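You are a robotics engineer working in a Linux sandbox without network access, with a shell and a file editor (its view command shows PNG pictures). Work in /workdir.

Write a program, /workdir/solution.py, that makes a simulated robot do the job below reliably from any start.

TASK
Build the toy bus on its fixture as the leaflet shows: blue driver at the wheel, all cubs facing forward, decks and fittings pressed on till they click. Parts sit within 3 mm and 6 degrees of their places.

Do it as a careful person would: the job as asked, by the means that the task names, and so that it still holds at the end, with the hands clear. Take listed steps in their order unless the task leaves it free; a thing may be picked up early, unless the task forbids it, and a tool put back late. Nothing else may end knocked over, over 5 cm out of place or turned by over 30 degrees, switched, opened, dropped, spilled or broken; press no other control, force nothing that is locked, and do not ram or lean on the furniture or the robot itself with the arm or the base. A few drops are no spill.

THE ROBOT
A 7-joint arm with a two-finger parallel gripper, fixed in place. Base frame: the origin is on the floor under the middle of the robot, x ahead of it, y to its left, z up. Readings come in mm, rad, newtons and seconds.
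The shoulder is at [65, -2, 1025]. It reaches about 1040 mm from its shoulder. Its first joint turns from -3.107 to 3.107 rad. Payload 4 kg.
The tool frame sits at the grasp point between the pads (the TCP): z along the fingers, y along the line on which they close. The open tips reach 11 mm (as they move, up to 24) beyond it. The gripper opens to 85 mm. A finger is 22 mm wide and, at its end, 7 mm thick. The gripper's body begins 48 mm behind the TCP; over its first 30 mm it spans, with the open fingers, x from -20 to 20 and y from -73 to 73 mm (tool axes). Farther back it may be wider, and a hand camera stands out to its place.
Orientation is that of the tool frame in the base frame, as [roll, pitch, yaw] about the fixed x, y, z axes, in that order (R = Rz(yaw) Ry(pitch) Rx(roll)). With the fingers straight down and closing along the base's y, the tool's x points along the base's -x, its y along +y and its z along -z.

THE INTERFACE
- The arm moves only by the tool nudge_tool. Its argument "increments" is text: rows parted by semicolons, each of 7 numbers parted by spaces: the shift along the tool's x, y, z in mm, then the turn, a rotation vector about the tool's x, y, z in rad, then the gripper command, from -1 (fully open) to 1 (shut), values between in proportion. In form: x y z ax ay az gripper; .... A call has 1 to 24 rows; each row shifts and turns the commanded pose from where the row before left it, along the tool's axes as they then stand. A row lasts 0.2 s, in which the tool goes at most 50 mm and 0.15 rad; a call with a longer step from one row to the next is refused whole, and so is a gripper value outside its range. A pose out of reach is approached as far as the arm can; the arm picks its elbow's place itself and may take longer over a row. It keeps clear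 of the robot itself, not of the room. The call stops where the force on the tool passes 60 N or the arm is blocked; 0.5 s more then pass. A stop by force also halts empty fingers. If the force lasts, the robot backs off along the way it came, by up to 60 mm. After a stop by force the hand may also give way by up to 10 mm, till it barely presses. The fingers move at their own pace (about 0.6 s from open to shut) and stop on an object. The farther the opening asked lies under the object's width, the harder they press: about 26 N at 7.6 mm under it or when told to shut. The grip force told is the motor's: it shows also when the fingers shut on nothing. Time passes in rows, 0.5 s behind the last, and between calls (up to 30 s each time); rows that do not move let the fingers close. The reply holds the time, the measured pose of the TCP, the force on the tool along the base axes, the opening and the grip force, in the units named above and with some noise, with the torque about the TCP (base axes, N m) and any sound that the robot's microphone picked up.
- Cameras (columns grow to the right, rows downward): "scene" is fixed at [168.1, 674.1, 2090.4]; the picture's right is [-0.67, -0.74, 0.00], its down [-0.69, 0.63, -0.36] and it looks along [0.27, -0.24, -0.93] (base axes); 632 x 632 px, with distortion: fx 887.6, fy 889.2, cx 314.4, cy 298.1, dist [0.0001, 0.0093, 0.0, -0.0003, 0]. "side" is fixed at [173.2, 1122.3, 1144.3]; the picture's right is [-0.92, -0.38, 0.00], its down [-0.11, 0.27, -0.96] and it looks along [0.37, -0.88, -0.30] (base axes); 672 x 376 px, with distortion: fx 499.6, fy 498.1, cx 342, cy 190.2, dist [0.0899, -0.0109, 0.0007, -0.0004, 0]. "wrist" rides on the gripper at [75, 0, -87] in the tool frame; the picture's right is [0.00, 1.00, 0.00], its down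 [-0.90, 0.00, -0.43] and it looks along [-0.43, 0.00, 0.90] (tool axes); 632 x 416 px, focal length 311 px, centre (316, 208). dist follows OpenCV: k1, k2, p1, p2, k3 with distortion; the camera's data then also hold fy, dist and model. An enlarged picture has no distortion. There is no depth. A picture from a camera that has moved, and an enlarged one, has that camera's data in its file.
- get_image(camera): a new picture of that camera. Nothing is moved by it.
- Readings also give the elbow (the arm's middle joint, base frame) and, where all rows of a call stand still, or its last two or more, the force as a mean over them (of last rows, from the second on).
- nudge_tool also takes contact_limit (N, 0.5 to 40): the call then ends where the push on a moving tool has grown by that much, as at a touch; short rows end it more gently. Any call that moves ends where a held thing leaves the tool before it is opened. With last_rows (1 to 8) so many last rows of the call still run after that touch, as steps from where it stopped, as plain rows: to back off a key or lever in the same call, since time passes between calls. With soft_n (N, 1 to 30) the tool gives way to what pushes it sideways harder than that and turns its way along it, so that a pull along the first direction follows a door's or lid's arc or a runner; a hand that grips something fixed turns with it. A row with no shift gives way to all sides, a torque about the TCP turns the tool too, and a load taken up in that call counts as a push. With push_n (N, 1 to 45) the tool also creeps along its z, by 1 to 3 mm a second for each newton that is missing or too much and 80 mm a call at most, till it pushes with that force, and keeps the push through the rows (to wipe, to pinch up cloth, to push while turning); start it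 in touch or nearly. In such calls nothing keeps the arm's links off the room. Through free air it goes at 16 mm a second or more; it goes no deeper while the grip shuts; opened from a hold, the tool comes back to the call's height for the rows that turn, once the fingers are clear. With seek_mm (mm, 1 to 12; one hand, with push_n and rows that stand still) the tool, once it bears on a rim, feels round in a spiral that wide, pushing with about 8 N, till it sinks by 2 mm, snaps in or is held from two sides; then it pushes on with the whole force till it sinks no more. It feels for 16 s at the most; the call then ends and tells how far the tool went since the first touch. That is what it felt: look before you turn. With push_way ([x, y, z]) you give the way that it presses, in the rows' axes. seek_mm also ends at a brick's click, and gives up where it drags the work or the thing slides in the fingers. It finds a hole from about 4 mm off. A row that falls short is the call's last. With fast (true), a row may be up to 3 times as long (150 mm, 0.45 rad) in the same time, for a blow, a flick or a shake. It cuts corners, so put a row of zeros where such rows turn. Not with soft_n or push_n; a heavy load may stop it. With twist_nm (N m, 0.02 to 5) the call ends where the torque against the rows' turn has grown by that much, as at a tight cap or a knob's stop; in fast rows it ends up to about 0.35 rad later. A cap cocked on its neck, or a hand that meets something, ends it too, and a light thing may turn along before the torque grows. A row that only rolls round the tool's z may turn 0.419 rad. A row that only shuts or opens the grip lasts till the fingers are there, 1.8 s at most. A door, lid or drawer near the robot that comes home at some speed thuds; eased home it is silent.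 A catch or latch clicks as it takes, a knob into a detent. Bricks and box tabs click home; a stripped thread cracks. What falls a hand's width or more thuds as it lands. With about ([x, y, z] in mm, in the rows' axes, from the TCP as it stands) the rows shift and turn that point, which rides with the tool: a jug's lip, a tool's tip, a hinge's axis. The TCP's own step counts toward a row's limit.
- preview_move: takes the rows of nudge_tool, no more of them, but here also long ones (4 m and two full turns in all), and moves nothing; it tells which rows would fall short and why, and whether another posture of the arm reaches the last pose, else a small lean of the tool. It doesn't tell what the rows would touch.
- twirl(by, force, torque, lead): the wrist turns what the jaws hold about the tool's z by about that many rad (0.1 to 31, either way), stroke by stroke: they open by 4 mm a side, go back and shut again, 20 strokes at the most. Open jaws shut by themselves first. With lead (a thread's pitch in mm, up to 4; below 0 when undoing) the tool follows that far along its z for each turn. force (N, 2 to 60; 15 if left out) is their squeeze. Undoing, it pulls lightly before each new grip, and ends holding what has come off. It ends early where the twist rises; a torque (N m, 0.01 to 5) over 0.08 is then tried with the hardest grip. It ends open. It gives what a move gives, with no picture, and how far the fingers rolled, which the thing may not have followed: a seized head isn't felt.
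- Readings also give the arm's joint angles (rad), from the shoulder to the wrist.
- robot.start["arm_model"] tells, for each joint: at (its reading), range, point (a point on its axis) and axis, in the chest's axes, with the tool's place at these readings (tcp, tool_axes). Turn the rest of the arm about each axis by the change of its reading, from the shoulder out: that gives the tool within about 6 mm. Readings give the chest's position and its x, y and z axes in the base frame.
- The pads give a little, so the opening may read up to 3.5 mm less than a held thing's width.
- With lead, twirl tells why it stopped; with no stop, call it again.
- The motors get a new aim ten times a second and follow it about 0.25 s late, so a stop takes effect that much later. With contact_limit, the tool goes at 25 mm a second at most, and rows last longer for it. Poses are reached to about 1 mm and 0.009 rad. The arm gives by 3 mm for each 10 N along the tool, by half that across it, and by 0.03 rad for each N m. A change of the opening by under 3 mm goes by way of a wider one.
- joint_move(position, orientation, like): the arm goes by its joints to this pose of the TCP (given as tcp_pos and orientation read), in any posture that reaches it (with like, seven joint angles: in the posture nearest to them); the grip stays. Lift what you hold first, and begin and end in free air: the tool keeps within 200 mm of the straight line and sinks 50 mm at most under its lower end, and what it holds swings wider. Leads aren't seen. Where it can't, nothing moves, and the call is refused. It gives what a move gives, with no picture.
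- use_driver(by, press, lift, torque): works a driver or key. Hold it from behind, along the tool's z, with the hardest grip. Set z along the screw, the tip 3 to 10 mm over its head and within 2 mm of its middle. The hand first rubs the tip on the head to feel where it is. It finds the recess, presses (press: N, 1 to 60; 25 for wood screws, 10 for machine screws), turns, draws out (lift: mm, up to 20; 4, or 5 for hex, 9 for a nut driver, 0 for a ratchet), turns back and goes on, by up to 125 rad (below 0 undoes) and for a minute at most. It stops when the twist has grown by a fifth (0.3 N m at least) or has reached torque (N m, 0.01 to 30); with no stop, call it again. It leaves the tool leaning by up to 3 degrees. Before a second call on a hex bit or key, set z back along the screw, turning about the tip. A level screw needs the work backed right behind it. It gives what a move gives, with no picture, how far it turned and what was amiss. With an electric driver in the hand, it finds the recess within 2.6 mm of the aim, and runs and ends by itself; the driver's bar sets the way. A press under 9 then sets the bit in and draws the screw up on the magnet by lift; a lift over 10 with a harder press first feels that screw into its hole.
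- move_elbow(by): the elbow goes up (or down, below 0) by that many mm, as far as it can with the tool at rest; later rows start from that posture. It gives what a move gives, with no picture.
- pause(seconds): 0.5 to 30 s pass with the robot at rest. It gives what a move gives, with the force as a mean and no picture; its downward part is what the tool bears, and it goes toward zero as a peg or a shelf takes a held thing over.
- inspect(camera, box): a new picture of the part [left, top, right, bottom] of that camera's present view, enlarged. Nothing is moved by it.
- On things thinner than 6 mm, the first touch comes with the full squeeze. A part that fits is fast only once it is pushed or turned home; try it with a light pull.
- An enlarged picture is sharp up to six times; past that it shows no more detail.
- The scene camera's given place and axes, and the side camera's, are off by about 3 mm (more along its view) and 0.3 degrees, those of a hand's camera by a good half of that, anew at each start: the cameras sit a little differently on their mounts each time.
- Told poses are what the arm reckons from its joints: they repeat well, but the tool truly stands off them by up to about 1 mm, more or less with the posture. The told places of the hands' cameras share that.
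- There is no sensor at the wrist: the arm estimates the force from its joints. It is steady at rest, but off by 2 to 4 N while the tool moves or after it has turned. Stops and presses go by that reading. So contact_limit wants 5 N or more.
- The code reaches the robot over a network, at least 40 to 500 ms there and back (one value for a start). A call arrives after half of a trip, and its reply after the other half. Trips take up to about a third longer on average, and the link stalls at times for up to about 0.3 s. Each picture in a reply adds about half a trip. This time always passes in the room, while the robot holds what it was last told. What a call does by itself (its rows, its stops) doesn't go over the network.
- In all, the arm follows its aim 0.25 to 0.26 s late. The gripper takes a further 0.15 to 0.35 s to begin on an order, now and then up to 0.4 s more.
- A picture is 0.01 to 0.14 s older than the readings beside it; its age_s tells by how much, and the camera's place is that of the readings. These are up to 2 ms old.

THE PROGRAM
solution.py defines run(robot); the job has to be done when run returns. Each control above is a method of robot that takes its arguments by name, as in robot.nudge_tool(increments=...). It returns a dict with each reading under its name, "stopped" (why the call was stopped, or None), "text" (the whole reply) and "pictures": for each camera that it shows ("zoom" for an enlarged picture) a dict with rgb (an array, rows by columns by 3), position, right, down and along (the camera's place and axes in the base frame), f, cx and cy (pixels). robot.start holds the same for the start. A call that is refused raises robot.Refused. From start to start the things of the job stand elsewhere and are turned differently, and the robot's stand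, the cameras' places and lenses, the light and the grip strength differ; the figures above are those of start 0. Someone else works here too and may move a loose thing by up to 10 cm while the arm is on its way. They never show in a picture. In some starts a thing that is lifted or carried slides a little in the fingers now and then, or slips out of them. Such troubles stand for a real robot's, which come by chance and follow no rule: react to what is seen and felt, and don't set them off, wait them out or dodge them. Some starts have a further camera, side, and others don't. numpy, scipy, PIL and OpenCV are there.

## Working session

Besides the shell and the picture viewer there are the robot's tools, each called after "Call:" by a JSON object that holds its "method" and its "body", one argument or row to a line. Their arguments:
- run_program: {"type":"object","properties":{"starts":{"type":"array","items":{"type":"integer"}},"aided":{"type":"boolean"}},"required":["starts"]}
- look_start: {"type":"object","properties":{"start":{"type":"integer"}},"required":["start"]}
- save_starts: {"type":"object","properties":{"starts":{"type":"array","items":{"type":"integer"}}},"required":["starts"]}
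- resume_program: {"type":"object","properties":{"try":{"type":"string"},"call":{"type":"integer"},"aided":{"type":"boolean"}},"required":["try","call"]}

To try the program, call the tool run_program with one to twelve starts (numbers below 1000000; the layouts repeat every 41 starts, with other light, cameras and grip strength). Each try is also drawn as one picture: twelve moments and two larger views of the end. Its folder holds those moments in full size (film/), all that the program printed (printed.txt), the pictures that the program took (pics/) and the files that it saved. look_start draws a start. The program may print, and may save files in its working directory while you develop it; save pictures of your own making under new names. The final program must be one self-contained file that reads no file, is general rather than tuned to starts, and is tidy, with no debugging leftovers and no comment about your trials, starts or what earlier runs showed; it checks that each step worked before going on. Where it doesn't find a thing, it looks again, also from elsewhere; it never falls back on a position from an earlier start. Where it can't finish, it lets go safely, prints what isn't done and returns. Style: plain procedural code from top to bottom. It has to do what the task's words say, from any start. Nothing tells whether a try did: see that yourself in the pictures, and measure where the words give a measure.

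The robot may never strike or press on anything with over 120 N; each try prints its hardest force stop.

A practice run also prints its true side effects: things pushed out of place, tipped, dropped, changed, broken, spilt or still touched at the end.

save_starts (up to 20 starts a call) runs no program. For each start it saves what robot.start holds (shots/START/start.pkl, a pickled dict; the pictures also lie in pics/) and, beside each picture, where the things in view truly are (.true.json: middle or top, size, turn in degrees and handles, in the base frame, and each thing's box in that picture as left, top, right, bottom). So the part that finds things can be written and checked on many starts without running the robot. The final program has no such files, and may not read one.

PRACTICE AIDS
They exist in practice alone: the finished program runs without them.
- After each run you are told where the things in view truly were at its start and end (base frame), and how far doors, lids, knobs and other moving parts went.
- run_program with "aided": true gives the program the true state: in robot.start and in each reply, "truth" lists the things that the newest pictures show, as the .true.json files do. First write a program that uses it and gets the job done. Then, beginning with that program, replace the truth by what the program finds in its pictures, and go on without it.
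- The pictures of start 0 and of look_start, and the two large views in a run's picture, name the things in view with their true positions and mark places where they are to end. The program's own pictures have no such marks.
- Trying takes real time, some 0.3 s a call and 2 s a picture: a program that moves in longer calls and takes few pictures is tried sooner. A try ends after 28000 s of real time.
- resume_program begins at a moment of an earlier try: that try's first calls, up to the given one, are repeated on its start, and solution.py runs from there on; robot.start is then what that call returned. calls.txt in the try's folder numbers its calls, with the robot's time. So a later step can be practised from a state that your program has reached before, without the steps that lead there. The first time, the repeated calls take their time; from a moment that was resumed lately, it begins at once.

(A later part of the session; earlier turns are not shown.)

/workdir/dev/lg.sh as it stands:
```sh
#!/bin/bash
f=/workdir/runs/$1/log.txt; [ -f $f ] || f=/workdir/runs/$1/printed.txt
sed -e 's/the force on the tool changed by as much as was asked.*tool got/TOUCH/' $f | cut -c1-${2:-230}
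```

View /workdir/runs/014_start1/film.png

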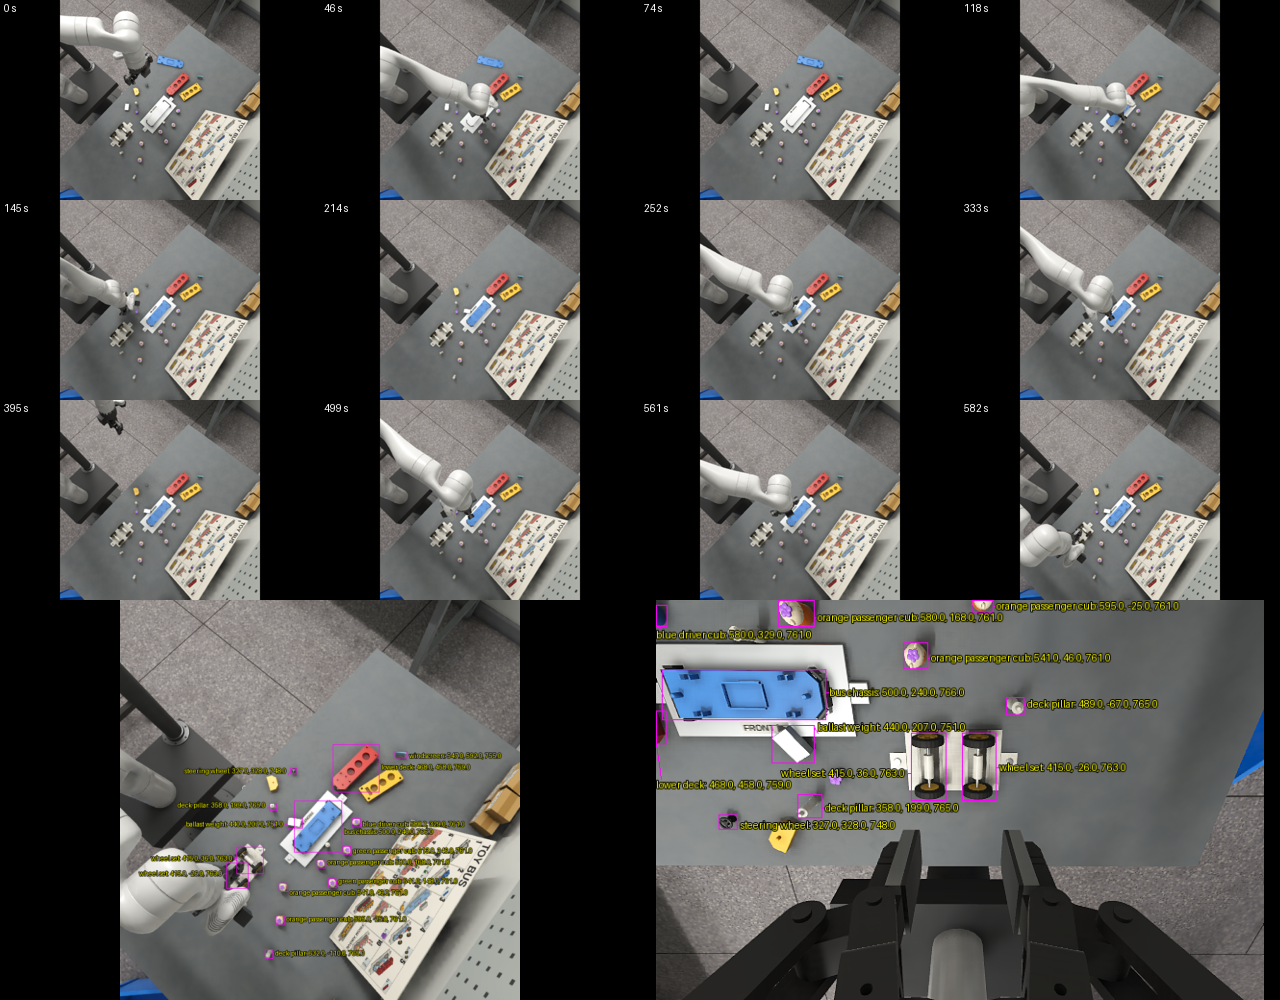

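```bash
cd /workdir; dev/lg.sh 014_start12 | grep -v move_elbow | sed -n '/^STEP 15/,$p' | head -90; echo ------; dev/lg.sh 014_start14 | grep -v move_elbow | grep -B14 -A12 "isn't where" | head -70
```

```text
STEP 15 ('upper deck', None, 'lower deck', (-16, 0, 72)) call 619 t=1138 cpu 153
 check_bus call 619
  fit[625] check_fit lower deck a=0.51 d= [ 0.22 -0.02  1.2   0.37 -1.49  0.34]
  fit[631] check_bus cub a=0.72 d= [-0.37 -0.17  3.79 -0.24 -0.41  0.3 ]
  fit[638] check_fit cub a=0.58 d= [ 0.67 -0.55  0.31 -0.1   0.27 -0.37]
  fit[638] check_bus cub a=0.60 d= [-0.21 -0.15  0.11  2.78 -0.06 -0.7 ]
  fit[638] check_bus cub a=0.59 d= [-0.79 -0.15  1.13  0.3   0.21  0.78]
  fit[644] look_over upper deck a=0.67 d= [ 1.89  0.89  0.41  0.   -0.    0.29]
  SHIFT upper deck [773.8  622.07 740.91] yaw -167.6 lean 0 tilt 48 w 52.2 64.2 room 6.0 to [414.7  517.15 740.9 ] lean 0 
!! Setback: the arm didn't get there: None
  SHIFT upper deck [773.8  622.07 740.91] yaw -167.6 lean 0 tilt 48 w 52.2 64.2 room 6.0 to [414.7  517.15 740.9 ] lean 0 
  fit[660] reach_for upper deck a=0.36 d= [ 1.96  1.06  0.    0.   -0.   -0.08]
  fit[664] in_hand upper deck a=0.83 d= [ 1.63 -0.13 -1.22  0.   -0.23 -0.  ]
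  held w=52.1 f=39.4
    [666]  stopped in row 22: the held thing left the tool; the commanded pose is now the measured one tcp [597.9 517.4 823.9] w 38.4 [ 0.7   0.93 -0.14  1.32  0.36  0.36  0.17]
!! Setback: the arm didn't get there: stopped in row 22: the held thing left the tool; the commanded pose is now the measured one
RECOVER call 667 holding False 38.4
!! STOCK call 668 - 709 lacking {'windscreen': 1} gone ['windscreen'] new ['upper deck [672, 565, 740] 0.61']
 check_bus call 709
  fit[713] check_fit lower deck a=0.63 d= [-0.83 -0.98  2.96 -1.65  2.01 -0.37]
  fit[719] check_bus cub a=0.60 d= [-0.19  0.14  1.07 -0.22 -0.16  1.02]
  fit[719] check_bus cub a=0.59 d= [-0.25 -0.17  0.58  2.12  0.34 -0.59]
  fit[719] check_bus cub a=0.59 d= [-0.8   0.02  1.43  0.5   0.49  0.11]
  fit[725] look_over upper deck a=0.37 d= [ 0.65 -1.45 -0.04  0.   -0.   -0.97]
  fit[725] FREE look_over upper deck a=0.77 d= [-10.42   6.12   8.32  -8.78   2.02 177.04]
     lean 6 bottom 1.3
  RAKE upper deck [662.79 571.29 748.86] [566.2  481.34 741.59]
  fit[729] reach_for upper deck a=0.83 d= [ 0.04  0.28  0.    0.   -0.    0.04]
    [732]  stopped in row 19: TOUCH tcp [630.3 543.8 775.6] w 60.5 
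  fit[739] look_over upper deck a=0.17 d= [ 6.77  6.63 -0.01 -0.   -0.    5.41]
  fit[739] FREE look_over upper deck a=0.82 d= [15.01  8.37 -7.23  1.59  5.53  9.41]
     lean 1 bottom 0.3
  fit[739] look_over upper deck a=0.80 d= [14.99  8.4  -7.5   0.98  5.75  9.28]
  RAKE upper deck [615.38 522.47 741.09] [571.09 465.45 741.09]
  fit[743] reach_for upper deck a=0.68 d= [-0.54 -0.13  0.    0.    0.    0.02]
    [746]  stopped in row 7: TOUCH tcp [625.7 536.2 766.2] w 60.5 
  fit[753] look_over upper deck a=0.73 d= [ 2.79  4.2  -0.02 -0.   -0.    0.33]
  RAKE upper deck [601.71 505.91 741.07] [569.94 464.49 741.07]
  fit[757] reach_for upper deck a=0.71 d= [-0.16 -0.84  0.    0.   -0.   -0.06]
    [760]  stopped in row 12: TOUCH tcp [593.5 506.1 768.7] w 60.5 
  fit[767] look_over upper deck a=0.63 d= [ 5.84  1.99 -0.03  0.   -0.   11.9 ]
  pick upper deck [573.46 473.21 741.05] yaw 154.3 lean 0 tilt 0 w 52.0 64.0 room 5.9 to [601.54 307.26 836.9 ] lean 0 
  fit[774] reach_for upper deck a=0.81 d= [ 0.2  -0.52  0.    0.    0.   -0.01]
  fit[778] in_hand upper deck a=0.77 d= [ 0.04 -0.05  0.44  0.    0.16 -0.  ]
  held w=52.1 f=39.5
  fit[781] in_hand upper deck a=0.67 d= [-0.11 -0.13  0.33 -0.   -0.41  0.  ]
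    [784]  heard: snap | stopped in row 16: TOUCH tcp [601.2 306.  861.4] w 52.1 
  pressed 9: off [-0.35 -0.57  0.35] F [ 1.3  1.3 -0.1]
  fit[793] check_fit upper deck a=0.74 d= [-0.56 -0.35  0.38  0.45 -0.38 -0.08]
STEP 16 ('windscreen', None, 'upper deck', (47.3, 0, 7.8)) call 793 t=1465 cpu 202
!! Setback: the windscreen or the fixture isn't to be found
!! STOCK call 794 - 806 lacking {} gone [] new ['windscreen [667, 562, 746] 0.38 LEAN 96']
  fit[812] look_over windscreen a=0.54 d= [ 1.22  0.62  0.11  0.   -0.    0.22]
  fit[812] FREE look_over windscreen a=0.65 d= [ 1.03  0.26  1.62  1.48  0.33 -0.21]
     lean 97 bottom 1.0
!! Setback: the windscreen offers no grip
!! STOCK call 813 - 826 lacking {} gone [] new ['windscreen [667, 562, 746] 0.38 LEAN 96']
  fit[831] look_over windscreen a=0.50 d= [ 1.12  0.27  0.12 -0.   -0.   -0.44]
  fit[831] FREE look_over windscreen a=0.60 d= [ 1.01  0.22  1.05  1.21  0.23 -0.41]
     lean 97 bottom 0.6
!! Setback: the windscreen offers no grip
!! STOCK call 832 - 845 lacking {} gone [] new ['windscreen [667, 562, 746] 0.38 LEAN 96']
  fit[850] look_over windscreen a=0.48 d= [ 1.22  0.89  0.08  0.    0.   -0.35]
  fit[850] FREE look_over windscreen a=0.62 d= [ 1.09  0.69  1.16  1.18  0.27 -0.18]
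     lean 97 bottom 0.7
!! Setback: the windscreen offers no grip
!! STOCK call 851 - 863 lacking {} gone [] new ['windscreen [667, 562, 746] 0.38 LEAN 96']
  fit[868] look_over windscreen a=0.61 d= [ 1.38  1.08  0.12  0.   -0.    0.14]
  fit[868] FREE look_over windscreen a=0.61 d= [ 1.27  1.04  0.3   0.67 -0.08  0.37]
     lean 96 bottom 0.1
!! Setback: the windscreen offers no grip
!! Not done: windscreen, cub, cub, cub
!! END pics 290 t=1635 cpu 263
------
STEP 16 ('windscreen', None, 'upper deck', (47.3, 0, 7.8)) call 634 t=1296 cpu 121
  fit[639] look_over windscreen a=0.66 d= [-0.68  0.27 -0.04  0.   -0.    0.81]
  pick windscreen [680.42 359.91 740.16] yaw 34.8 lean 0 tilt 12 w 33.2 45.2 room 6.0 to [650.25 157.88 844.21] lean 0 
  fit[647] reach_for windscreen a=0.75 d= [-0.11 -0.21  0.   -0.    0.   -0.06]
  fit[651] in_hand windscreen a=0.78 d= [-0.03  0.13  0.51 -0.   -0.75  0.  ]
  held w=34.0 f=25.2
  fit[654] in_hand windscreen a=0.79 d= [ 0.59  0.06 -0.84 -0.   -0.28  0.  ]
    [658]  stopped in row 18: TOUCH tcp [650.3 155.2 881.6] w 34.0 
  pressed 9: off [ 0.06  0.17 -1.04] F [ 0.2 -0.3  2.3]
  fit[665] check_fit windscreen a=0.69 d= [ 0.26 -0.06 -0.75 -0.03  0.08 -0.4 ]
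STEP 17 ('cub', 'orange', 'upper deck', (-39, 0, 4)) call 665 t=1359 cpu 124
  fit[671] look_over cub a=0.01 d= [-1.51 -4.98  0.   -0.   -0.   64.26]
  fit[671] FREE look_over cub a=0.24 d= [ 36.46 -17.97  10.48  -7.43 -10.27  -7.39]
     lean 13 bottom 8.9
!! Setback: the cub isn't where it was
!! STOCK call 672 - 714 lacking {'cub': 1} gone [] new []
  fit[719] look_over cub a=0.65 d= [-0.5   0.63  0.18 -0.   -0.   -0.68]
  pick cub [718.29   3.   740.28] yaw -127.7 lean 0 tilt 0 w 25.2 37.2 room 5.7 to [650.56 244.18 840.41] lean 0 {'blue': 0.0, 'green': 0.0, 'orange': 1.65}
  fit[727] reach_for cub a=0.75 d= [-0.08 -0.07  0.    0.   -0.    0.05]
  fit[731] in_hand cub a=0.67 d= [-0.44 -0.14  1.21  0.    0.63 -0.  ]
  held w=25.2 f=25.0
  fit[734] in_hand cub a=0.63 d= [ 0.1  -0.02 -0.14  0.    0.02 -0.  ]
  pressed 9: off [ 0.54  0.38 -0.32] F [-0.2 -0.3  8.4]
  fit[746] check_fit cub a=0.62 d= [ 0.56  0.13  0.66  0.16 -0.06 -0.1 ]
STEP 18 ('cub', 'orange', 'upper deck', (-6, 0, 4)) call 746 t=1562 cpu 220
  fit[753] look_over cub a=0.69 d= [-1.03  0.45  0.15 -0.   -0.    0.8 ]
  pick cub [820.42  50.24 740.26] yaw -162.3 lean 0 tilt 12 w 25.2 37.2 room 5.7 to [650.44 211.18 840.41] lean 0 {'blue': 0.0, 'green': 0.0, 'orange': 1.56}
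  fit[759] reach_for cub a=0.74 d= [-0.14 -0.06  0.   -0.   -0.    0.02]
  fit[763] in_hand cub a=0.47 d= [-0.2  -0.13  0.55  0.    0.21 -0.  ]
  held w=25.2 f=25.2
  fit[766] in_hand cub a=0.68 d= [ 0.3  -0.42 -0.52  2.04 -0.08  1.01]
    [768]  stopped in row 18: TOUCH tcp [651.7 208.4 880.8] w 25.2 
  pressed 9: off [1.27 0.03 0.05] F [ 0.1 -1.1  0.3]
  fit[776] check_fit cub a=0.62 d= [-0.39 -0.02  0.16  0.3   0.04  0.71]
STEP 19 ('cub', 'orange', 'upper deck', (27, 0, 4)) call 776 t=1631 cpu 230
!! Setback: the cub or the fixture isn't to be found
!! STOCK call 777 - 788 lacking {} gone [] new ['cub [639, 205, 882] 0.50']
  fit[794] look_over cub a=0.06 d= [   2.13    5.23    0.01   -0.      0.   -115.17]
  fit[794] FREE look_over cub a=0.15 d= [ 26.56  23.26 -12.63 -95.98  50.45 109.09]
     lean 87 bottom 138.5
!! Setback: the cub isn't where it was
!! STOCK call 795 - 808 lacking {} gone [] new ['cub [639, 205, 882] 0.49']
  fit[814] look_over cub a=0.16 d= [ 5.75 -4.37 -0.02 -0.   -0.    5.46]
  fit[814] FREE look_over cub a=0.26 d= [  13.44    4.69  -10.    -45.5  -101.15  -97.04]
     lean 92 bottom 141.4
!! Setback: the cub isn't where it was
!! STOCK call 815 - 827 lacking {} gone [] new ['cub [639, 205, 882] 0.52']
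  fit[833] look_over cub a=0.06 d= [ 2.48  5.47  0.    0.    0.   69.33]
  fit[833] FREE look_over cub a=0.19 d= [  23.85   25.18  -12.78   -8.21 -116.74  -53.03]
     lean 110 bottom 135.5
!! Setback: the cub isn't where it was
!! STOCK call 834 - 877 lacking {'cub': 1} gone [] new []
!! Setback: the cub or the fixture isn't to be found
!! STOCK call 878 - 920 lacking {'cub': 1} gone [] new []
!! Setback: the cub or the fixture isn't to be found
!! STOCK call 921 - 964 lacking {'cub': 1} gone [] new []
!! Setback: the cub or the fixture isn't to be found
!! Not done: cub
!! END pics 341 t=2188 cpu 583
```

View /workdir/runs/014_start12/film.png

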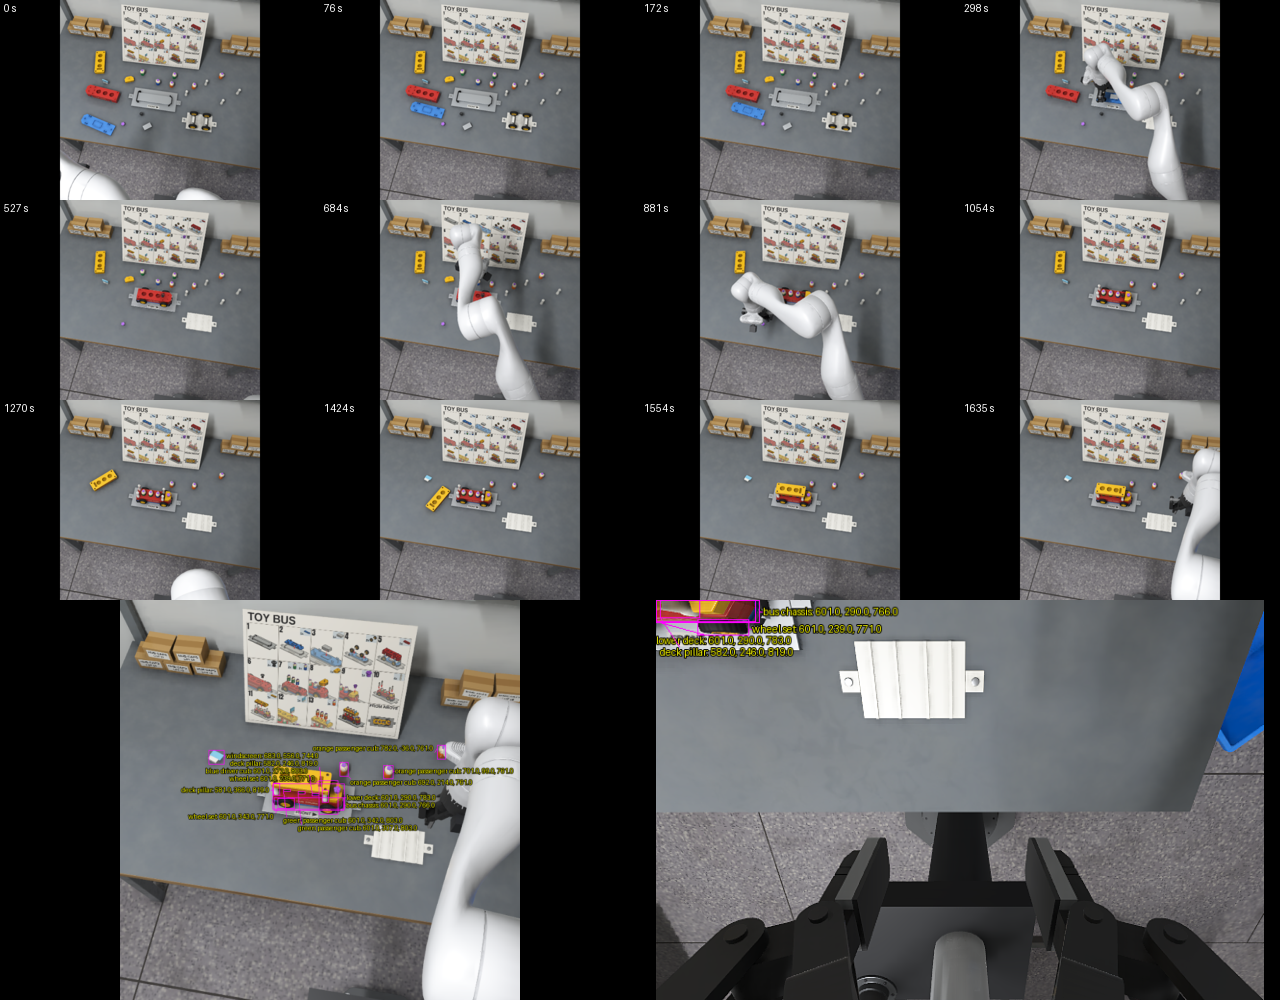

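View /workdir/runs/014_start14/film.png

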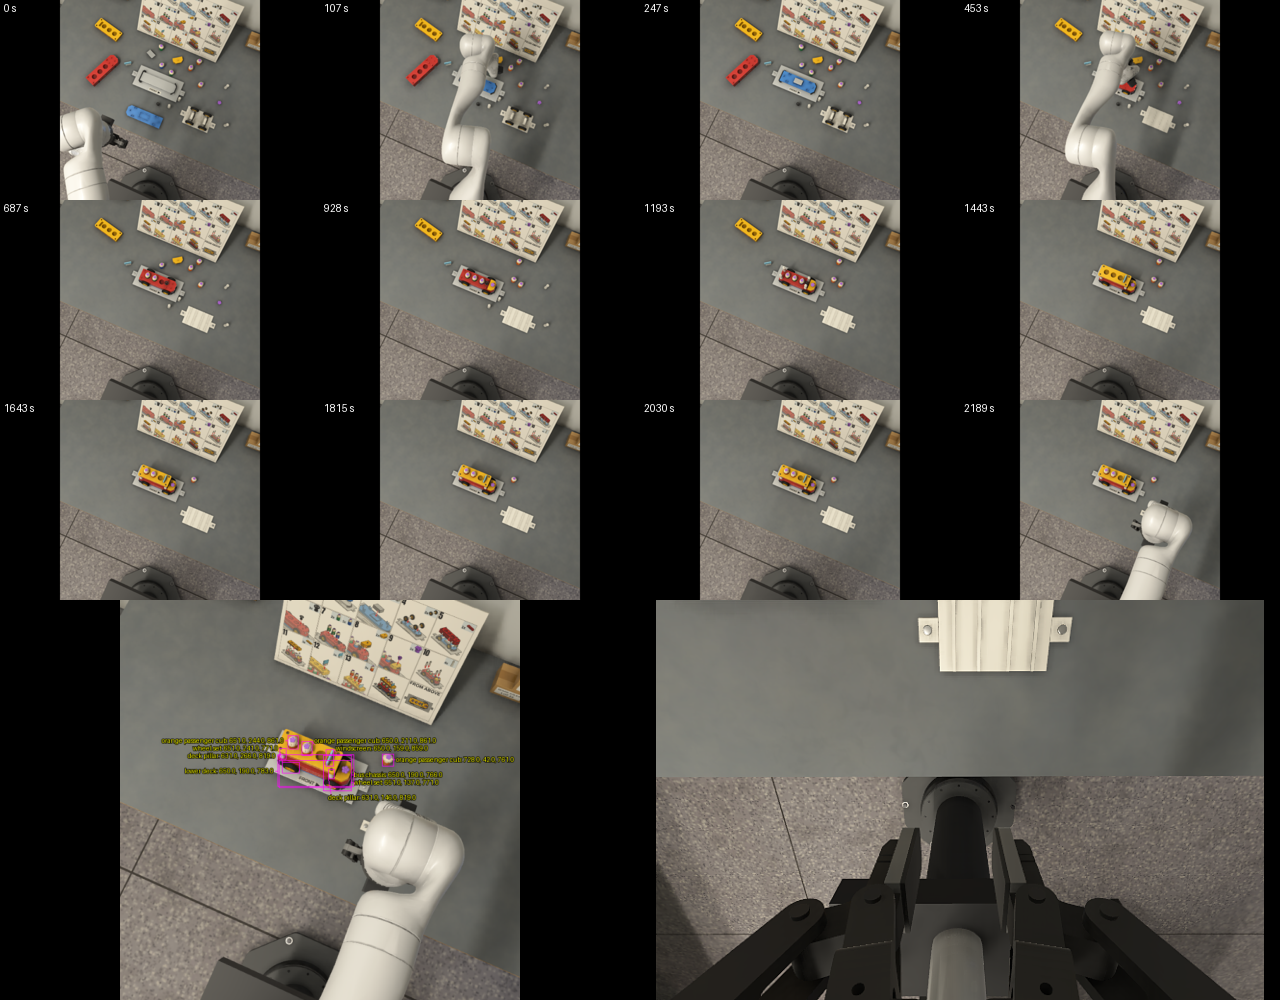

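```bash
cd /workdir; dev/lg.sh 014_start2 200 | grep -v move_elbow | sed -n '/^STEP 6/,/^STEP 9/p' | head -120
```

```text
STEP 6 ('cub', 'green', 'lower deck', (-52, 0, 18)) call 237 t=394 cpu 34
  fit[243] look_over cub a=0.59 d= [ 0.69 -0.52  0.1  -0.   -0.    0.81]
  pick cub [645.57  68.96 740.6 ] yaw 67.5 lean 0 tilt 0 w 25.2 37.2 room 5.7 to [549.96 192.68 782.81] lean 0 {'blue': 0.0, 'green': 1.43, 'orange': 0.0}
  fit[250] reach_for cub a=0.68 d= [ 0.38 -0.16  0.    0.   -0.   -0.08]
  fit[254] in_hand cub a=0.57 d= [-0.04 -0.24  0.32  0.    0.01  0.  ]
  held w=25.2 f=24.4
    [256]  stopped in row 12: the held thing left the tool; the commanded pose is now the measured one tcp [612.3 122.1 851.2] w 11.6 [ 0.32  0.78  0.2   1.34 -0.17  1.04  0.04]
!! Setback: the arm didn't get there: stopped in row 12: the held thing left the tool; the commanded pose is now the measured one
RECOVER call 257 holding False 11.6
!! STOCK call 258 - 269 lacking {} gone [] new ['cub [615, 87, 751] 0.82 LEAN 87']
  fit[275] look_over cub a=0.41 d= [  0.3   -0.26  -0.02  11.05 -43.55  -0.76]
  fit[275] FREE look_over cub a=0.61 d= [  0.31  -0.05  -0.05 -49.11 172.59   3.41]
     lean 95 bottom -0.8
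  SHIFT cub [615.77  86.99 752.98] yaw -65.1 lean 95 tilt 10 w 42.1 54.1 room 5.8 to [594.46 -98.66 751.36] lean 90 {'blue': 0.0, 'green': 1.73, 'orange': 0.0}
  fit[281] reach_for cub a=0.64 d= [ 0.07  0.04 -0.   -0.    0.   -0.25]
  fit[285] in_hand cub a=0.69 d= [ 0.14 -0.03  0.05  0.    0.06 -0.  ]
  held w=42.0 f=24.5
    [288]  stopped in row 19: TOUCH tcp [ 603.4 -118.   767.5] w 42.0 
  pressed 6: off [0.6  0.4  0.11] F [ 2.1 -0.4  1.2]
  fit[295] look_over cub a=0.38 d= [-0.62 -0.16 -0.05  0.    0.    0.56]
  fit[295] FREE look_over cub a=0.63 d= [-0.68 -0.17 -0.24  6.38 -5.71 -0.82]
     lean 95 bottom -0.9
  SHIFT cub [594.04 -98.79 752.85] yaw -82.6 lean 95 tilt 48 w 25.8 37.8 room 6.0 to [ 600.28 -119.25  740.81] lean 0 {'blue': 0.0, 'green': 1.75, 'orange': 0.0}
  fit[301] reach_for cub a=0.70 d= [ 0.32 -0.82 -0.   -0.   -0.    0.23]
  fit[305] in_hand cub a=0.66 d= [-0.05  0.1   0.87 -0.   -0.07 -0.  ]
  held w=25.2 f=25.4
    [307]  stopped in row 7: the held thing left the tool; the commanded pose is now the measured one tcp [ 604.6 -137.5  832.9] w 12.0 [-0.56  1.27 -0.08  0.65 -0.51  1.81 -0.31]
!! Setback: the arm didn't get there: stopped in row 7: the held thing left the tool; the commanded pose is now the measured one
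RECOVER call 308 holding False 12.0
!! STOCK call 309 - 320 lacking {} gone [] new ['cub [593, -129, 751] 0.68 LEAN 86']
  fit[325] look_over cub a=0.38 d= [  1.26  -1.11  -0.01 -23.76  54.94  -3.29]
  fit[325] FREE look_over cub a=0.64 d= [  0.93  -1.03  -0.71 -20.15  57.69  -2.52]
     lean 90 bottom -0.7
  SHIFT cub [ 593.81 -130.14  751.35] yaw -157.4 lean 90 tilt 40 w 23.3 35.3 room 3.4 to [ 649.61 -218.66  740.81] lean 0 {'blue': 0.0, 'green': 1.79, 'orange': 0.0}
  fit[331] reach_for cub a=0.58 d= [ 0.32 -0.3   0.    0.    0.   -0.03]
  fit[335] in_hand cub a=0.65 d= [ 0.51 -0.11  0.32  0.   -0.67 -0.  ]
  held w=22.4 f=24.2
    [338]  stopped in row 17: TOUCH tcp [ 643.6 -204.1  772.3] w 22.4 
  pressed 6: off [-0.26 -0.11 -0.49] F [0.6 1.6 3.2]
 check_bus call 340
  fit[347] check_fit lower deck a=0.54 d= [-0.59 -0.66  0.17  0.34  1.9  -0.47]
  fit[359] look_over cub a=0.56 d= [ 0.54 -0.07  0.08 -0.   -0.    1.43]
  pick cub [673.6  161.22 740.59] yaw 127.5 lean 0 tilt 0 w 25.2 37.2 room 5.7 to [549.17 192.14 782.81] lean 0 {'blue': 0.0, 'green': 1.56, 'orange': 0.0}
  fit[367] reach_for cub a=0.01 d= [-0.43  2.86  0.   -0.   -0.    0.  ]
!! Setback: the cub has been moved
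!! STOCK call 368 - 379 lacking {} gone [] new ['cub [655, 233, 751] 0.61 LEAN 86']
  fit[385] look_over cub a=0.37 d= [  0.09   0.91  -0.01 -54.15 139.73  12.06]
  fit[385] FREE look_over cub a=0.66 d= [ -0.36   0.48  -1.4   10.61 -42.93   1.58]
     lean 91 bottom -0.4
  SHIFT cub [655.02 234.16 752.09] yaw -156.8 lean 91 tilt 0 w 20.9 32.9 room 4.5 to [665.38 144.75 751.19] lean 89 {'blue': 0.0, 'green': 1.71, 'orange': 0.0}
  fit[394] reach_for cub a=0.67 d= [-0.08 -0.12 -0.    0.    0.   -0.02]
  fit[398] in_hand cub a=0.67 d= [-0.23  0.08  0.8   0.    1.47  0.  ]
  held w=20.8 f=24.8
    [402]  stopped in row 16: TOUCH tcp [668.3 138.4 767.6] w 20.8 
  pressed 6: off [-0.14  0.53  0.74] F [-1.5  0.4  3.3]
  fit[411] look_over cub a=0.67 d= [-0.68  0.73 -0.1   0.    0.   -0.63]
  fit[411] FREE look_over cub a=0.70 d= [-0.66  0.74 -0.19  1.51 -0.63 -0.61]
     lean 90 bottom -0.4
  SHIFT cub [664.93 145.57 751.43] yaw 20.7 lean 90 tilt 48 w 23.3 35.3 room 6.0 to [673.64 125.04 740.81] lean 0 {'blue': 0.0, 'green': 1.75, 'orange': 0.0}
  fit[419] reach_for cub a=0.66 d= [ 0.14 -0.44 -0.    0.   -0.    0.07]
  fit[423] in_hand cub a=0.43 d= [-0.61 -0.28  0.55  0.    1.37 -0.  ]
  held w=20.8 f=24.9
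    [428]  stopped in row 20: TOUCH tcp [671.8 110.7 781.5] w 20.8 
  pressed 6: off [ 0.2  -0.13 -0.78] F [-0.1 -1.  -1.4]
  fit[436] look_over cub a=0.61 d= [ 0.83  0.37  0.06 -0.   -0.    9.61]
  pick cub [674.56 125.48 740.87] yaw 129.6 lean 0 tilt 0 w 25.2 37.2 room 5.7 to [549.17 192.14 782.81] lean 0 {'blue': 0.0, 'green': 1.53, 'orange': 0.0}
  fit[443] reach_for cub a=0.73 d= [ 0.04  0.03  0.   -0.   -0.   -0.01]
  fit[447] in_hand cub a=0.63 d= [ 0.11 -0.15  0.86  0.    0.28 -0.  ]
  held w=25.2 f=25.1
  fit[450] in_hand cub a=0.63 d= [ 0.22 -0.05 -0.14  0.    0.15 -0.  ]
    [452]  stopped in row 17: TOUCH tcp [549.3 192.  824.6] w 25.2 
  pressed 9: off [ 0.13 -0.03  0.06] F [-1.2  0.   1. ]
  fit[460] check_fit cub a=0.51 d= [-0.06  0.67  0.16  0.3   0.15  0.1 ]
STEP 7 ('cub', 'green', 'lower deck', (-17, 0, 18)) call 460 t=911 cpu 200
  fit[467] look_over cub a=0.58 d= [ 0.21 -0.48 -0.07 -0.   -0.    1.12]
  pick cub [ 649.83 -219.13  740.73] yaw 151.1 lean 0 tilt 0 w 25.2 37.2 room 5.7 to [549.17 157.14 782.81] lean 0 {'blue': 0.0, 'green': 1.45, 'orange': 0.0}
  fit[474] reach_for cub a=0.71 d= [-0.08  0.04  0.   -0.   -0.    0.06]
  fit[478] in_hand cub a=0.69 d= [ 0.18 -0.12  0.5   0.    0.25 -0.  ]
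  held w=25.2 f=24.9
  fit[481] in_hand cub a=0.64 d= [-0.23 -0.22 -0.3   1.63  0.52 -9.34]
  SLID [-0.36  0.31 -0.25  1.63  0.52 -9.34]
    [483]  stopped in row 18: TOUCH tcp [549.  157.1 823.7] w 25.2 
  pressed 9: off [ 0.07 -0.38 -0.23] F [-0.6 -0.4  0.9]
  fit[490] check_fit cub a=0.58 d= [-0.39  0.54  0.62  0.39  0.03 -4.29]
  fit[490] FREE check_fit cub a=0.58 d= [-0.41  0.5   0.63  0.2   0.08 -4.24]
     lean 0 bottom 42.9
!! Setback: the cub doesn't sit right
 check_bus call 491
  fit[497] check_fit lower deck a=0.50 d= [ 0.18  0.43  1.94 -0.38 -0.49 -0.04]
  fit[504] check_bus cub a=0.54 d= [-0.83 -0.13  0.72 -0.2   0.53 -1.2 ]
  pick cub [548.78 157.71 783.44] yaw -94.2 lean 0 tilt 0 w 25.2 37.2 room 5.7 to [549.54 157.44 782.81] lean 0 {'blue': 0.0, 'green': 1.45, 'orange': 0.0}
  fit[510] reach_for cub a=0.69 d= [-0.07  0.14  0.    0.   -0.    0.01]
  fit[514] in_hand cub a=0.45 d= [-0.12  0.04 -0.   -0.    0.03  0.  ]
  held w=25.2 f=24.7
  fit[518] in_hand cub a=0.66 d= [-0.54  0.54  0.71 -2.1  -0.18  0.64]
    [522]  stopped in row 16: TOUCH tcp [549.4 157.2 825.6] w 25.2 
  pressed 9: off [-0.14 -0.27  0.63] F [-2.3 -0.3 -0.1]
  fit[530] check_fit cub a=0.57 d= [ 1.17 -0.2   0.01  0.22  0.19  0.37]
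STEP 8 ('cub', 'blue', 'lower deck', (18, 0, 18)) call 530 t=1050 cpu 227
  fit[536] look_over cub a=0.64 d= [-0.53  0.25  0.09  0.   -0.   -0.34]
  pick cub [701.31 222.51 740.6 ] yaw -134.8 lean 0 tilt 0 w 25.2 37.2 room 5.7 to [549.51 122.44 782.81] lean 0 {'blue': 1.63, 'green': 0.0, 'orange': 0.0}
  fit[541] reach_for cub a=0.72 d= [-0.2  -0.07  0.    0.   -0.    0.05]
  fit[545] in_hand cub a=0.69 d= [-0.6   0.03  1.16 -0.    0.59 -0.  ]
  held w=25.2 f=25.1
  fit[548] in_hand cub a=0.69 d= [ 0.34  0.   -0.38 -0.    0.04  0.  ]
    [552]  stopped in row 17: TOUCH tcp [550.  122.8 823.5] w 25.2 
  pressed 9: off [0.49 0.04 0.09] F [-0.9  1.1  0.8]
  fit[560] check_fit cub a=0.56 d= [ 0.66  0.47  0.12  0.73 -0.16  0.9 ]
STEP 9 ('bonnet', None, 'lower deck', (68.5, 0, 30)) call 560 t=1108 cpu 236
```

```bash
cd /workdir; for s in 12 16; do dev/lg.sh 014_start$s 200 | grep -v move_elbow | grep -B11 -A16 "doesn't sit right"; echo -----; done
```

```text
  held w=25.2 f=39.5
  fit[348] in_hand cub a=0.68 d= [ 0.5   0.07 -0.82 -0.   -0.11  0.  ]
    [351]  stopped in row 10: TOUCH tcp [600.4 304.6 831.5] w 24.9 
  pressed 9: off [-0.42 -0.98  7.74] F [-0.2 -1.6 -0.6]
  fit[354] in_hand cub a=0.46 d= [-0.33  0.41 -0.36 -2.18  0.3   0.73]
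  SLID [-0.43 -0.34 -0.31 -2.18  0.3   0.73]
    [358]  stopped in row 18: TOUCH tcp [601.4 305.1 823.1] w 24.4 
  pressed 9: off [ 0.26 -0.99 -0.26] F [0.8 0.7 1.2]
  fit[365] check_fit cub a=0.63 d= [ -0.86   0.34   0.18   0.36  -0.15 -15.18]
  fit[365] FREE check_fit cub a=0.62 d= [ -0.86   0.36   0.14   0.56  -0.16 -15.09]
     lean 1 bottom 42.4
!! Setback: the cub doesn't sit right
 check_bus call 366
  fit[372] check_fit lower deck a=0.51 d= [-0.24 -0.1   1.23  0.19 -1.22  0.23]
  fit[379] check_bus cub a=0.56 d= [-0.76 -0.03  1.54  0.42  0.94  1.44]
  pick cub [600.21 308.73 783.05] yaw -104.9 lean 1 tilt 1 w 25.2 37.2 room 5.7 to [600.91 308.15 782.9 ] lean 0 {'blue': 0.0, 'green': 1.6, 'orange': 0.0}
  fit[386] reach_for cub a=0.66 d= [ 0.08 -0.31  0.    0.   -0.   -0.  ]
  fit[390] in_hand cub a=0.45 d= [ 0.16  0.01 -0.16 -0.    0.07  0.  ]
  held w=25.2 f=39.7
  fit[393] in_hand cub a=0.63 d= [-0.53  0.47  0.7  -2.25 -0.1  -1.28]
    [397]  stopped in row 10: TOUCH tcp [600.3 308.3 833.4] w 25.2 
  pressed 9: off [-0.61 -0.35  8.05] F [-2.4 -0.2  0.1]
  fit[399] in_hand cub a=0.68 d= [-0.4   0.48  0.46 -2.17 -0.13  0.48]
    [403]  stopped in row 19: TOUCH tcp [600.3 308.3 825.4] w 25.2 
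  pressed 9: off [-0.61 -0.35  0.05] F [-0.9 -1.7 -0.6]
  fit[410] check_fit cub a=0.57 d= [ 0.87 -0.07  0.08  0.01 -0.46 -0.02]
STEP 8 ('cub', 'blue', 'lower deck', (18, 0, 18)) call 410 t=756 cpu 122
  fit[416] look_over cub a=0.48 d= [-0.37 -0.5   0.24 -0.   -0.   -1.4 ]
-----
  fit[355] look_over cub a=0.58 d= [-0.62  0.65  0.28  0.   -0.    0.94]
  pick cub [530.62 166.47 741.7 ] yaw -179.1 lean 0 tilt 0 w 25.2 37.2 room 5.7 to [648.48 258.28 783.42] lean 0 {'blue': 0.0, 'green': 1.61, 'orange': 0.0}
  fit[362] reach_for cub a=0.79 d= [-0.13  0.19  0.   -0.   -0.   -0.07]
  fit[366] in_hand cub a=0.73 d= [-0.05 -0.02  1.56 -0.    0.29  0.  ]
  held w=25.2 f=36.0
  fit[369] in_hand cub a=0.72 d= [ 0.31 -0.02 -0.93  0.01 -0.1   4.97]
    [373]  stopped in row 17: TOUCH tcp [648.5 258.8 825.4] w 25.2 
  pressed 9: off [ 0.02 -0.17 -0.02] F [-1.1  0.9  1.2]
  fit[380] check_fit cub a=0.69 d= [ 0.19  0.67  0.44  0.27 -0.08 -4.95]
  fit[380] FREE check_fit cub a=0.69 d= [ 0.19  0.66  0.44  0.23 -0.07 -5.  ]
     lean 0 bottom 42.7
!! Setback: the cub doesn't sit right
 check_bus call 381
  fit[387] check_fit lower deck a=0.68 d= [-0.03  0.14  0.31 -0.19  0.04  0.16]
  fit[393] check_bus cub a=0.68 d= [ 0.35 -0.35  0.49 -0.55 -0.52 -0.66]
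  pick cub [648.75 259.02 783.86] yaw -95.0 lean 0 tilt 0 w 25.2 37.2 room 5.7 to [648.39 258.35 783.42] lean 0 {'blue': 0.0, 'green': 1.61, 'orange': 0.0}
  fit[399] reach_for cub a=0.74 d= [-0.13  0.15  0.    0.   -0.   -0.  ]
  fit[403] in_hand cub a=0.53 d= [-0.76 -0.02  0.73 -0.   -0.64  0.  ]
  held w=25.2 f=35.4
  fit[407] in_hand cub a=0.71 d= [-0.02  0.18  0.02 -0.95  0.04  1.88]
    [409]  stopped in row 19: TOUCH tcp [648.6 259.2 825. ] w 25.2 
  pressed 9: off [0.21 0.2  0.04] F [ 1.1 -1.6  0.5]
  fit[416] check_fit cub a=0.68 d= [ 0.76  0.04  0.6   0.37 -0.08 -1.16]
STEP 8 ('cub', 'blue', 'lower deck', (18, 0, 18)) call 416 t=807 cpu 120
  fit[422] look_over cub a=0.61 d= [-0.48  0.71  0.09 -0.   -0.    0.25]
  pick cub [799.4  249.71 741.21] yaw 162.8 lean 0 tilt 24 w 25.2 37.2 room 5.7 to [648.46 223.35 783.42] lean 0 {'blue': 1.54, 'green': 0.0, 'orange': 0.0}
  fit[430] reach_for cub a=0.77 d= [-0.01 -0.13  0.   -0.    0.   -0.06]
  fit[434] in_hand cub a=0.55 d= [-0.27  0.11  0.98 -0.   -0.46 -0.  ]
-----
```

```bash
cd /workdir; dev/lg.sh 014_start12 220 | grep -B5 -A3 "get there: None"; echo ----; dev/lg.sh 014_start16 200 | grep -v move_elbow | grep -B6 -A16 "has been moved"; echo -----;  dev/lg.sh 014_start16 200 | grep -v move_elbow | grep -B10 -A30 "left the tool;.*one$"
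```

```text
    [639] move_elbow out of reach, approached as far as the arm can: row 1 tcp [600.3 342.8 886.9] w 16.8 [ 0.44  0.95 -0.33  0.9   0.28  1.33  1.44]
    [642] move_elbow out of reach, approached as far as the arm can: row 1 tcp [705.3 563.2 853.2] w 16.8 [ 0.62  1.1  -0.26  0.91  0.42  0.46  2.12]
  fit[644] look_over upper deck a=0.67 d= [ 1.89  0.89  0.41  0.   -0.    0.29]
  SHIFT upper deck [773.8  622.07 740.91] yaw -167.6 lean 0 tilt 48 w 52.2 64.2 room 6.0 to [414.7  517.15 740.9 ] lean 0 
    [649] move_elbow out of reach, approached as far as the arm can: row 1 tcp [ 294.7 -328.9 1033.4] w 64.4 [-0.66  0.25  0.37  1.62 -0.09  1.29  0.09]
!! Setback: the arm didn't get there: None
  SHIFT upper deck [773.8  622.07 740.91] yaw -167.6 lean 0 tilt 48 w 52.2 64.2 room 6.0 to [414.7  517.15 740.9 ] lean 0 
    [657] move_elbow out of reach, approached as far as the arm can: row 1 tcp [ 292.5 -327.7 1035.6] w 64.4 [-0.67  0.24  0.37  1.63 -0.09  1.29  0.1 ]
  fit[660] reach_for upper deck a=0.36 d= [ 1.96  1.06  0.    0.   -0.   -0.08]
----
  held w=52.0 f=35.8
    [201]  stopped in row 17: TOUCH tcp [476.  335.1 768.1] w 52.0 
  pressed 6: off [ 0.98 -0.4   0.03] F [-0.5 -0.4 -2.2]
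  fit[210] look_over lower deck a=0.74 d= [ 1.    0.64 -0.05 -0.    0.    0.42]
  pick lower deck [476.02 394.87 741.37] yaw 90.4 lean 0 tilt 0 w 52.0 64.0 room 6.0 to [648.47 241.25 765.42] lean 0 
  fit[219] reach_for lower deck a=0.06 d= [-2.05 -3.02 -0.    0.    0.    0.69]
!! Setback: the lower deck has been moved
!! STOCK call 220 - 232 lacking {} gone [] new ['lower deck [414, 453, 780] 0.76 LEAN 180']
  fit[239] look_over lower deck a=0.28 d= [ 2.05  5.47  0.06  0.   -0.    0.64]
  fit[239] FREE look_over lower deck a=0.76 d= [ -0.16  14.15   0.26 179.91   4.84   0.68]
     lean 0 bottom 0.0
  fit[239] look_over lower deck a=0.75 d= [  -0.14   14.16    0.24 -179.92   -4.85    0.06]
  pick lower deck [413.66 466.92 741.39] yaw 91.8 lean 0 tilt 0 w 52.0 64.0 room 6.0 to [648.47 241.25 765.42] lean 0 
  fit[248] reach_for lower deck a=0.68 d= [-0.03  0.22 -0.    0.   -0.    0.02]
  fit[252] in_hand lower deck a=0.66 d= [-0.88  0.08  0.02 -0.   -0.44  0.  ]
  held w=52.0 f=36.3
  fit[256] in_hand lower deck a=0.68 d= [ 0.02  0.02  0.23 -0.   -0.5   0.  ]
    [260]  heard: snap | stopped in row 18: TOUCH tcp [648.7 240.3 795.4] w 52.0 
  pressed 9: off [ 0.23 -1.16 -0.12] F [-1.8 -0.1  0.9]
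  fit[268] check_fit lower deck a=0.68 d= [-0.14  0.09 -0.04 -0.2  -0.39 -0.29]
STEP 5 ('steering wheel', None, 'lower deck', (41, 0, 30)) call 268 t=491 cpu 57
  fit[274] look_over steering wheel a=0.68 d= [ 0.4  -0.66  0.27 -0.    0.    0.49]
  pick steering wheel [538.71 251.47 741.68] yaw 59.1 lean 0 tilt 0 w 19.0 31.0 room 6.0 to [648.43 200.28 795.42] lean 0 
-----
  fit[662] check_fit lower deck a=0.62 d= [ 0.29 -0.25  1.01  0.13  0.22 -0.  ]
  fit[668] check_bus cub a=0.66 d= [-0.44  0.43  0.37  1.62  0.06 -0.14]
  fit[668] check_bus cub a=0.74 d= [ 0.05  0.1   1.02 -0.09  0.14  0.12]
  fit[668] check_bus cub a=0.67 d= [-0.17  0.11  0.84  0.21  0.93  0.31]
  fit[675] look_over upper deck a=0.80 d= [-0.7  -0.03  0.09 -0.   -0.    0.01]
  SHIFT upper deck [791.51 474.71 741.1 ] yaw -106.8 lean 0 tilt 40 w 52.2 64.2 room 6.0 to [484.26 148.71 741.42] lean 0 
  fit[683] reach_for upper deck a=0.60 d= [ 0.31 -0.17  0.    0.   -0.   -0.1 ]
  fit[687] in_hand upper deck a=0.72 d= [ 0.75  0.    0.15 -0.   -0.14 -0.  ]
  held w=52.0 f=35.5
    [689]  heard: thud | stopped in row 9: the held thing left the tool; the commanded pose is now the measured one tcp [701.  291.2 890.8] w 38.8 [ 0.2   0.85  0.03  1.31 -0.9   0.79 -1.54]
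!! Setback: the arm didn't get there: stopped in row 9: the held thing left the tool; the commanded pose is now the measured one
RECOVER call 690 holding False 38.8
!! STOCK call 691 - 702 lacking {} gone [] new ['upper deck [781, 464, 757] 0.57 LEAN 180']
  fit[708] look_over upper deck a=0.80 d= [-0.35  2.92  0.19 -0.    0.    0.4 ]
  fit[708] FREE look_over upper deck a=0.83 d= [ -0.4    2.89   0.26  53.72 171.72  -0.15]
     lean 0 bottom 0.2
  fit[708] look_over upper deck a=0.83 d= [ -0.42   2.87   0.29  53.69 171.76  -0.02]
 check_bus call 708
  fit[714] check_fit lower deck a=0.63 d= [-0.09  0.95  0.22 -0.09 -0.33 -0.15]
  fit[720] check_bus cub a=0.65 d= [-0.26 -0.1   0.05  1.18  0.67  0.42]
  fit[720] check_bus cub a=0.66 d= [ 0.5  -0.29 -0.06 -0.68 -0.04  0.19]
  fit[720] check_bus cub a=0.66 d= [ 0.16 -0.23  0.35  0.25  0.69  0.68]
  SHIFT upper deck [780.48 466.46 741.34] yaw -107.2 lean 0 tilt 32 w 52.2 64.2 room 6.0 to [540.18 396.54 741.42] lean 0 
  fit[728] reach_for upper deck a=0.86 d= [ 0.09  0.41  0.    0.   -0.    0.05]
  fit[732] in_hand upper deck a=0.85 d= [-0.79  0.09  0.54 -0.    0.25  0.  ]
  held w=52.0 f=35.1
    [736]  stopped in row 16: TOUCH tcp [512.2 347.  765.3] w 52.0 
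  pressed 6: off [ 0.48 -0.25 -0.27] F [1.1 3.2 0.2]
  fit[744] look_over upper deck a=0.84 d= [ 0.4   0.23  0.45  0.   -0.    0.17]
  pick upper deck [540.58 396.77 741.86] yaw -119.8 lean 0 tilt 0 w 52.0 64.0 room 5.9 to [648.67 258.06 837.42] lean 0 
  fit[752] reach_for upper deck a=0.80 d= [ 0.4   0.11 -0.   -0.    0.    0.09]
  fit[756] in_hand upper deck a=0.78 d= [-0.71 -0.15  1.17  0.   -0.18 -0.  ]
  held w=52.0 f=35.7
  fit[760] in_hand upper deck a=0.72 d= [ 0.02 -0.02  0.21 -0.   -0.14 -0.  ]
    [764]  heard: snap | stopped in row 19: TOUCH tcp [649.2 257.1 861.2] w 52.0 
  pressed 9: off [ 0.53 -0.43  0.75] F [ 0.9 -1.4  0.6]
  fit[772] check_fit upper deck a=0.79 d= [ 0.23 -0.68  0.37  0.08 -0.06 -0.05]
STEP 16 ('windscreen', None, 'upper deck', (47.3, 0, 7.8)) call 772 t=1509 cpu 198
  fit[779] look_over windscreen a=0.67 d= [-0.02  0.18  0.2  -0.    0.   -0.14]
  pick windscreen [460.87 266.96 741.41] yaw 105.3 lean 0 tilt 0 w 33.2 45.2 room 6.0 to [648.84 210.1  845.22] lean 0 
  fit[786] reach_for windscreen a=0.62 d= [ 0.14 -0.12  0.   -0.   -0.    0.02]
```

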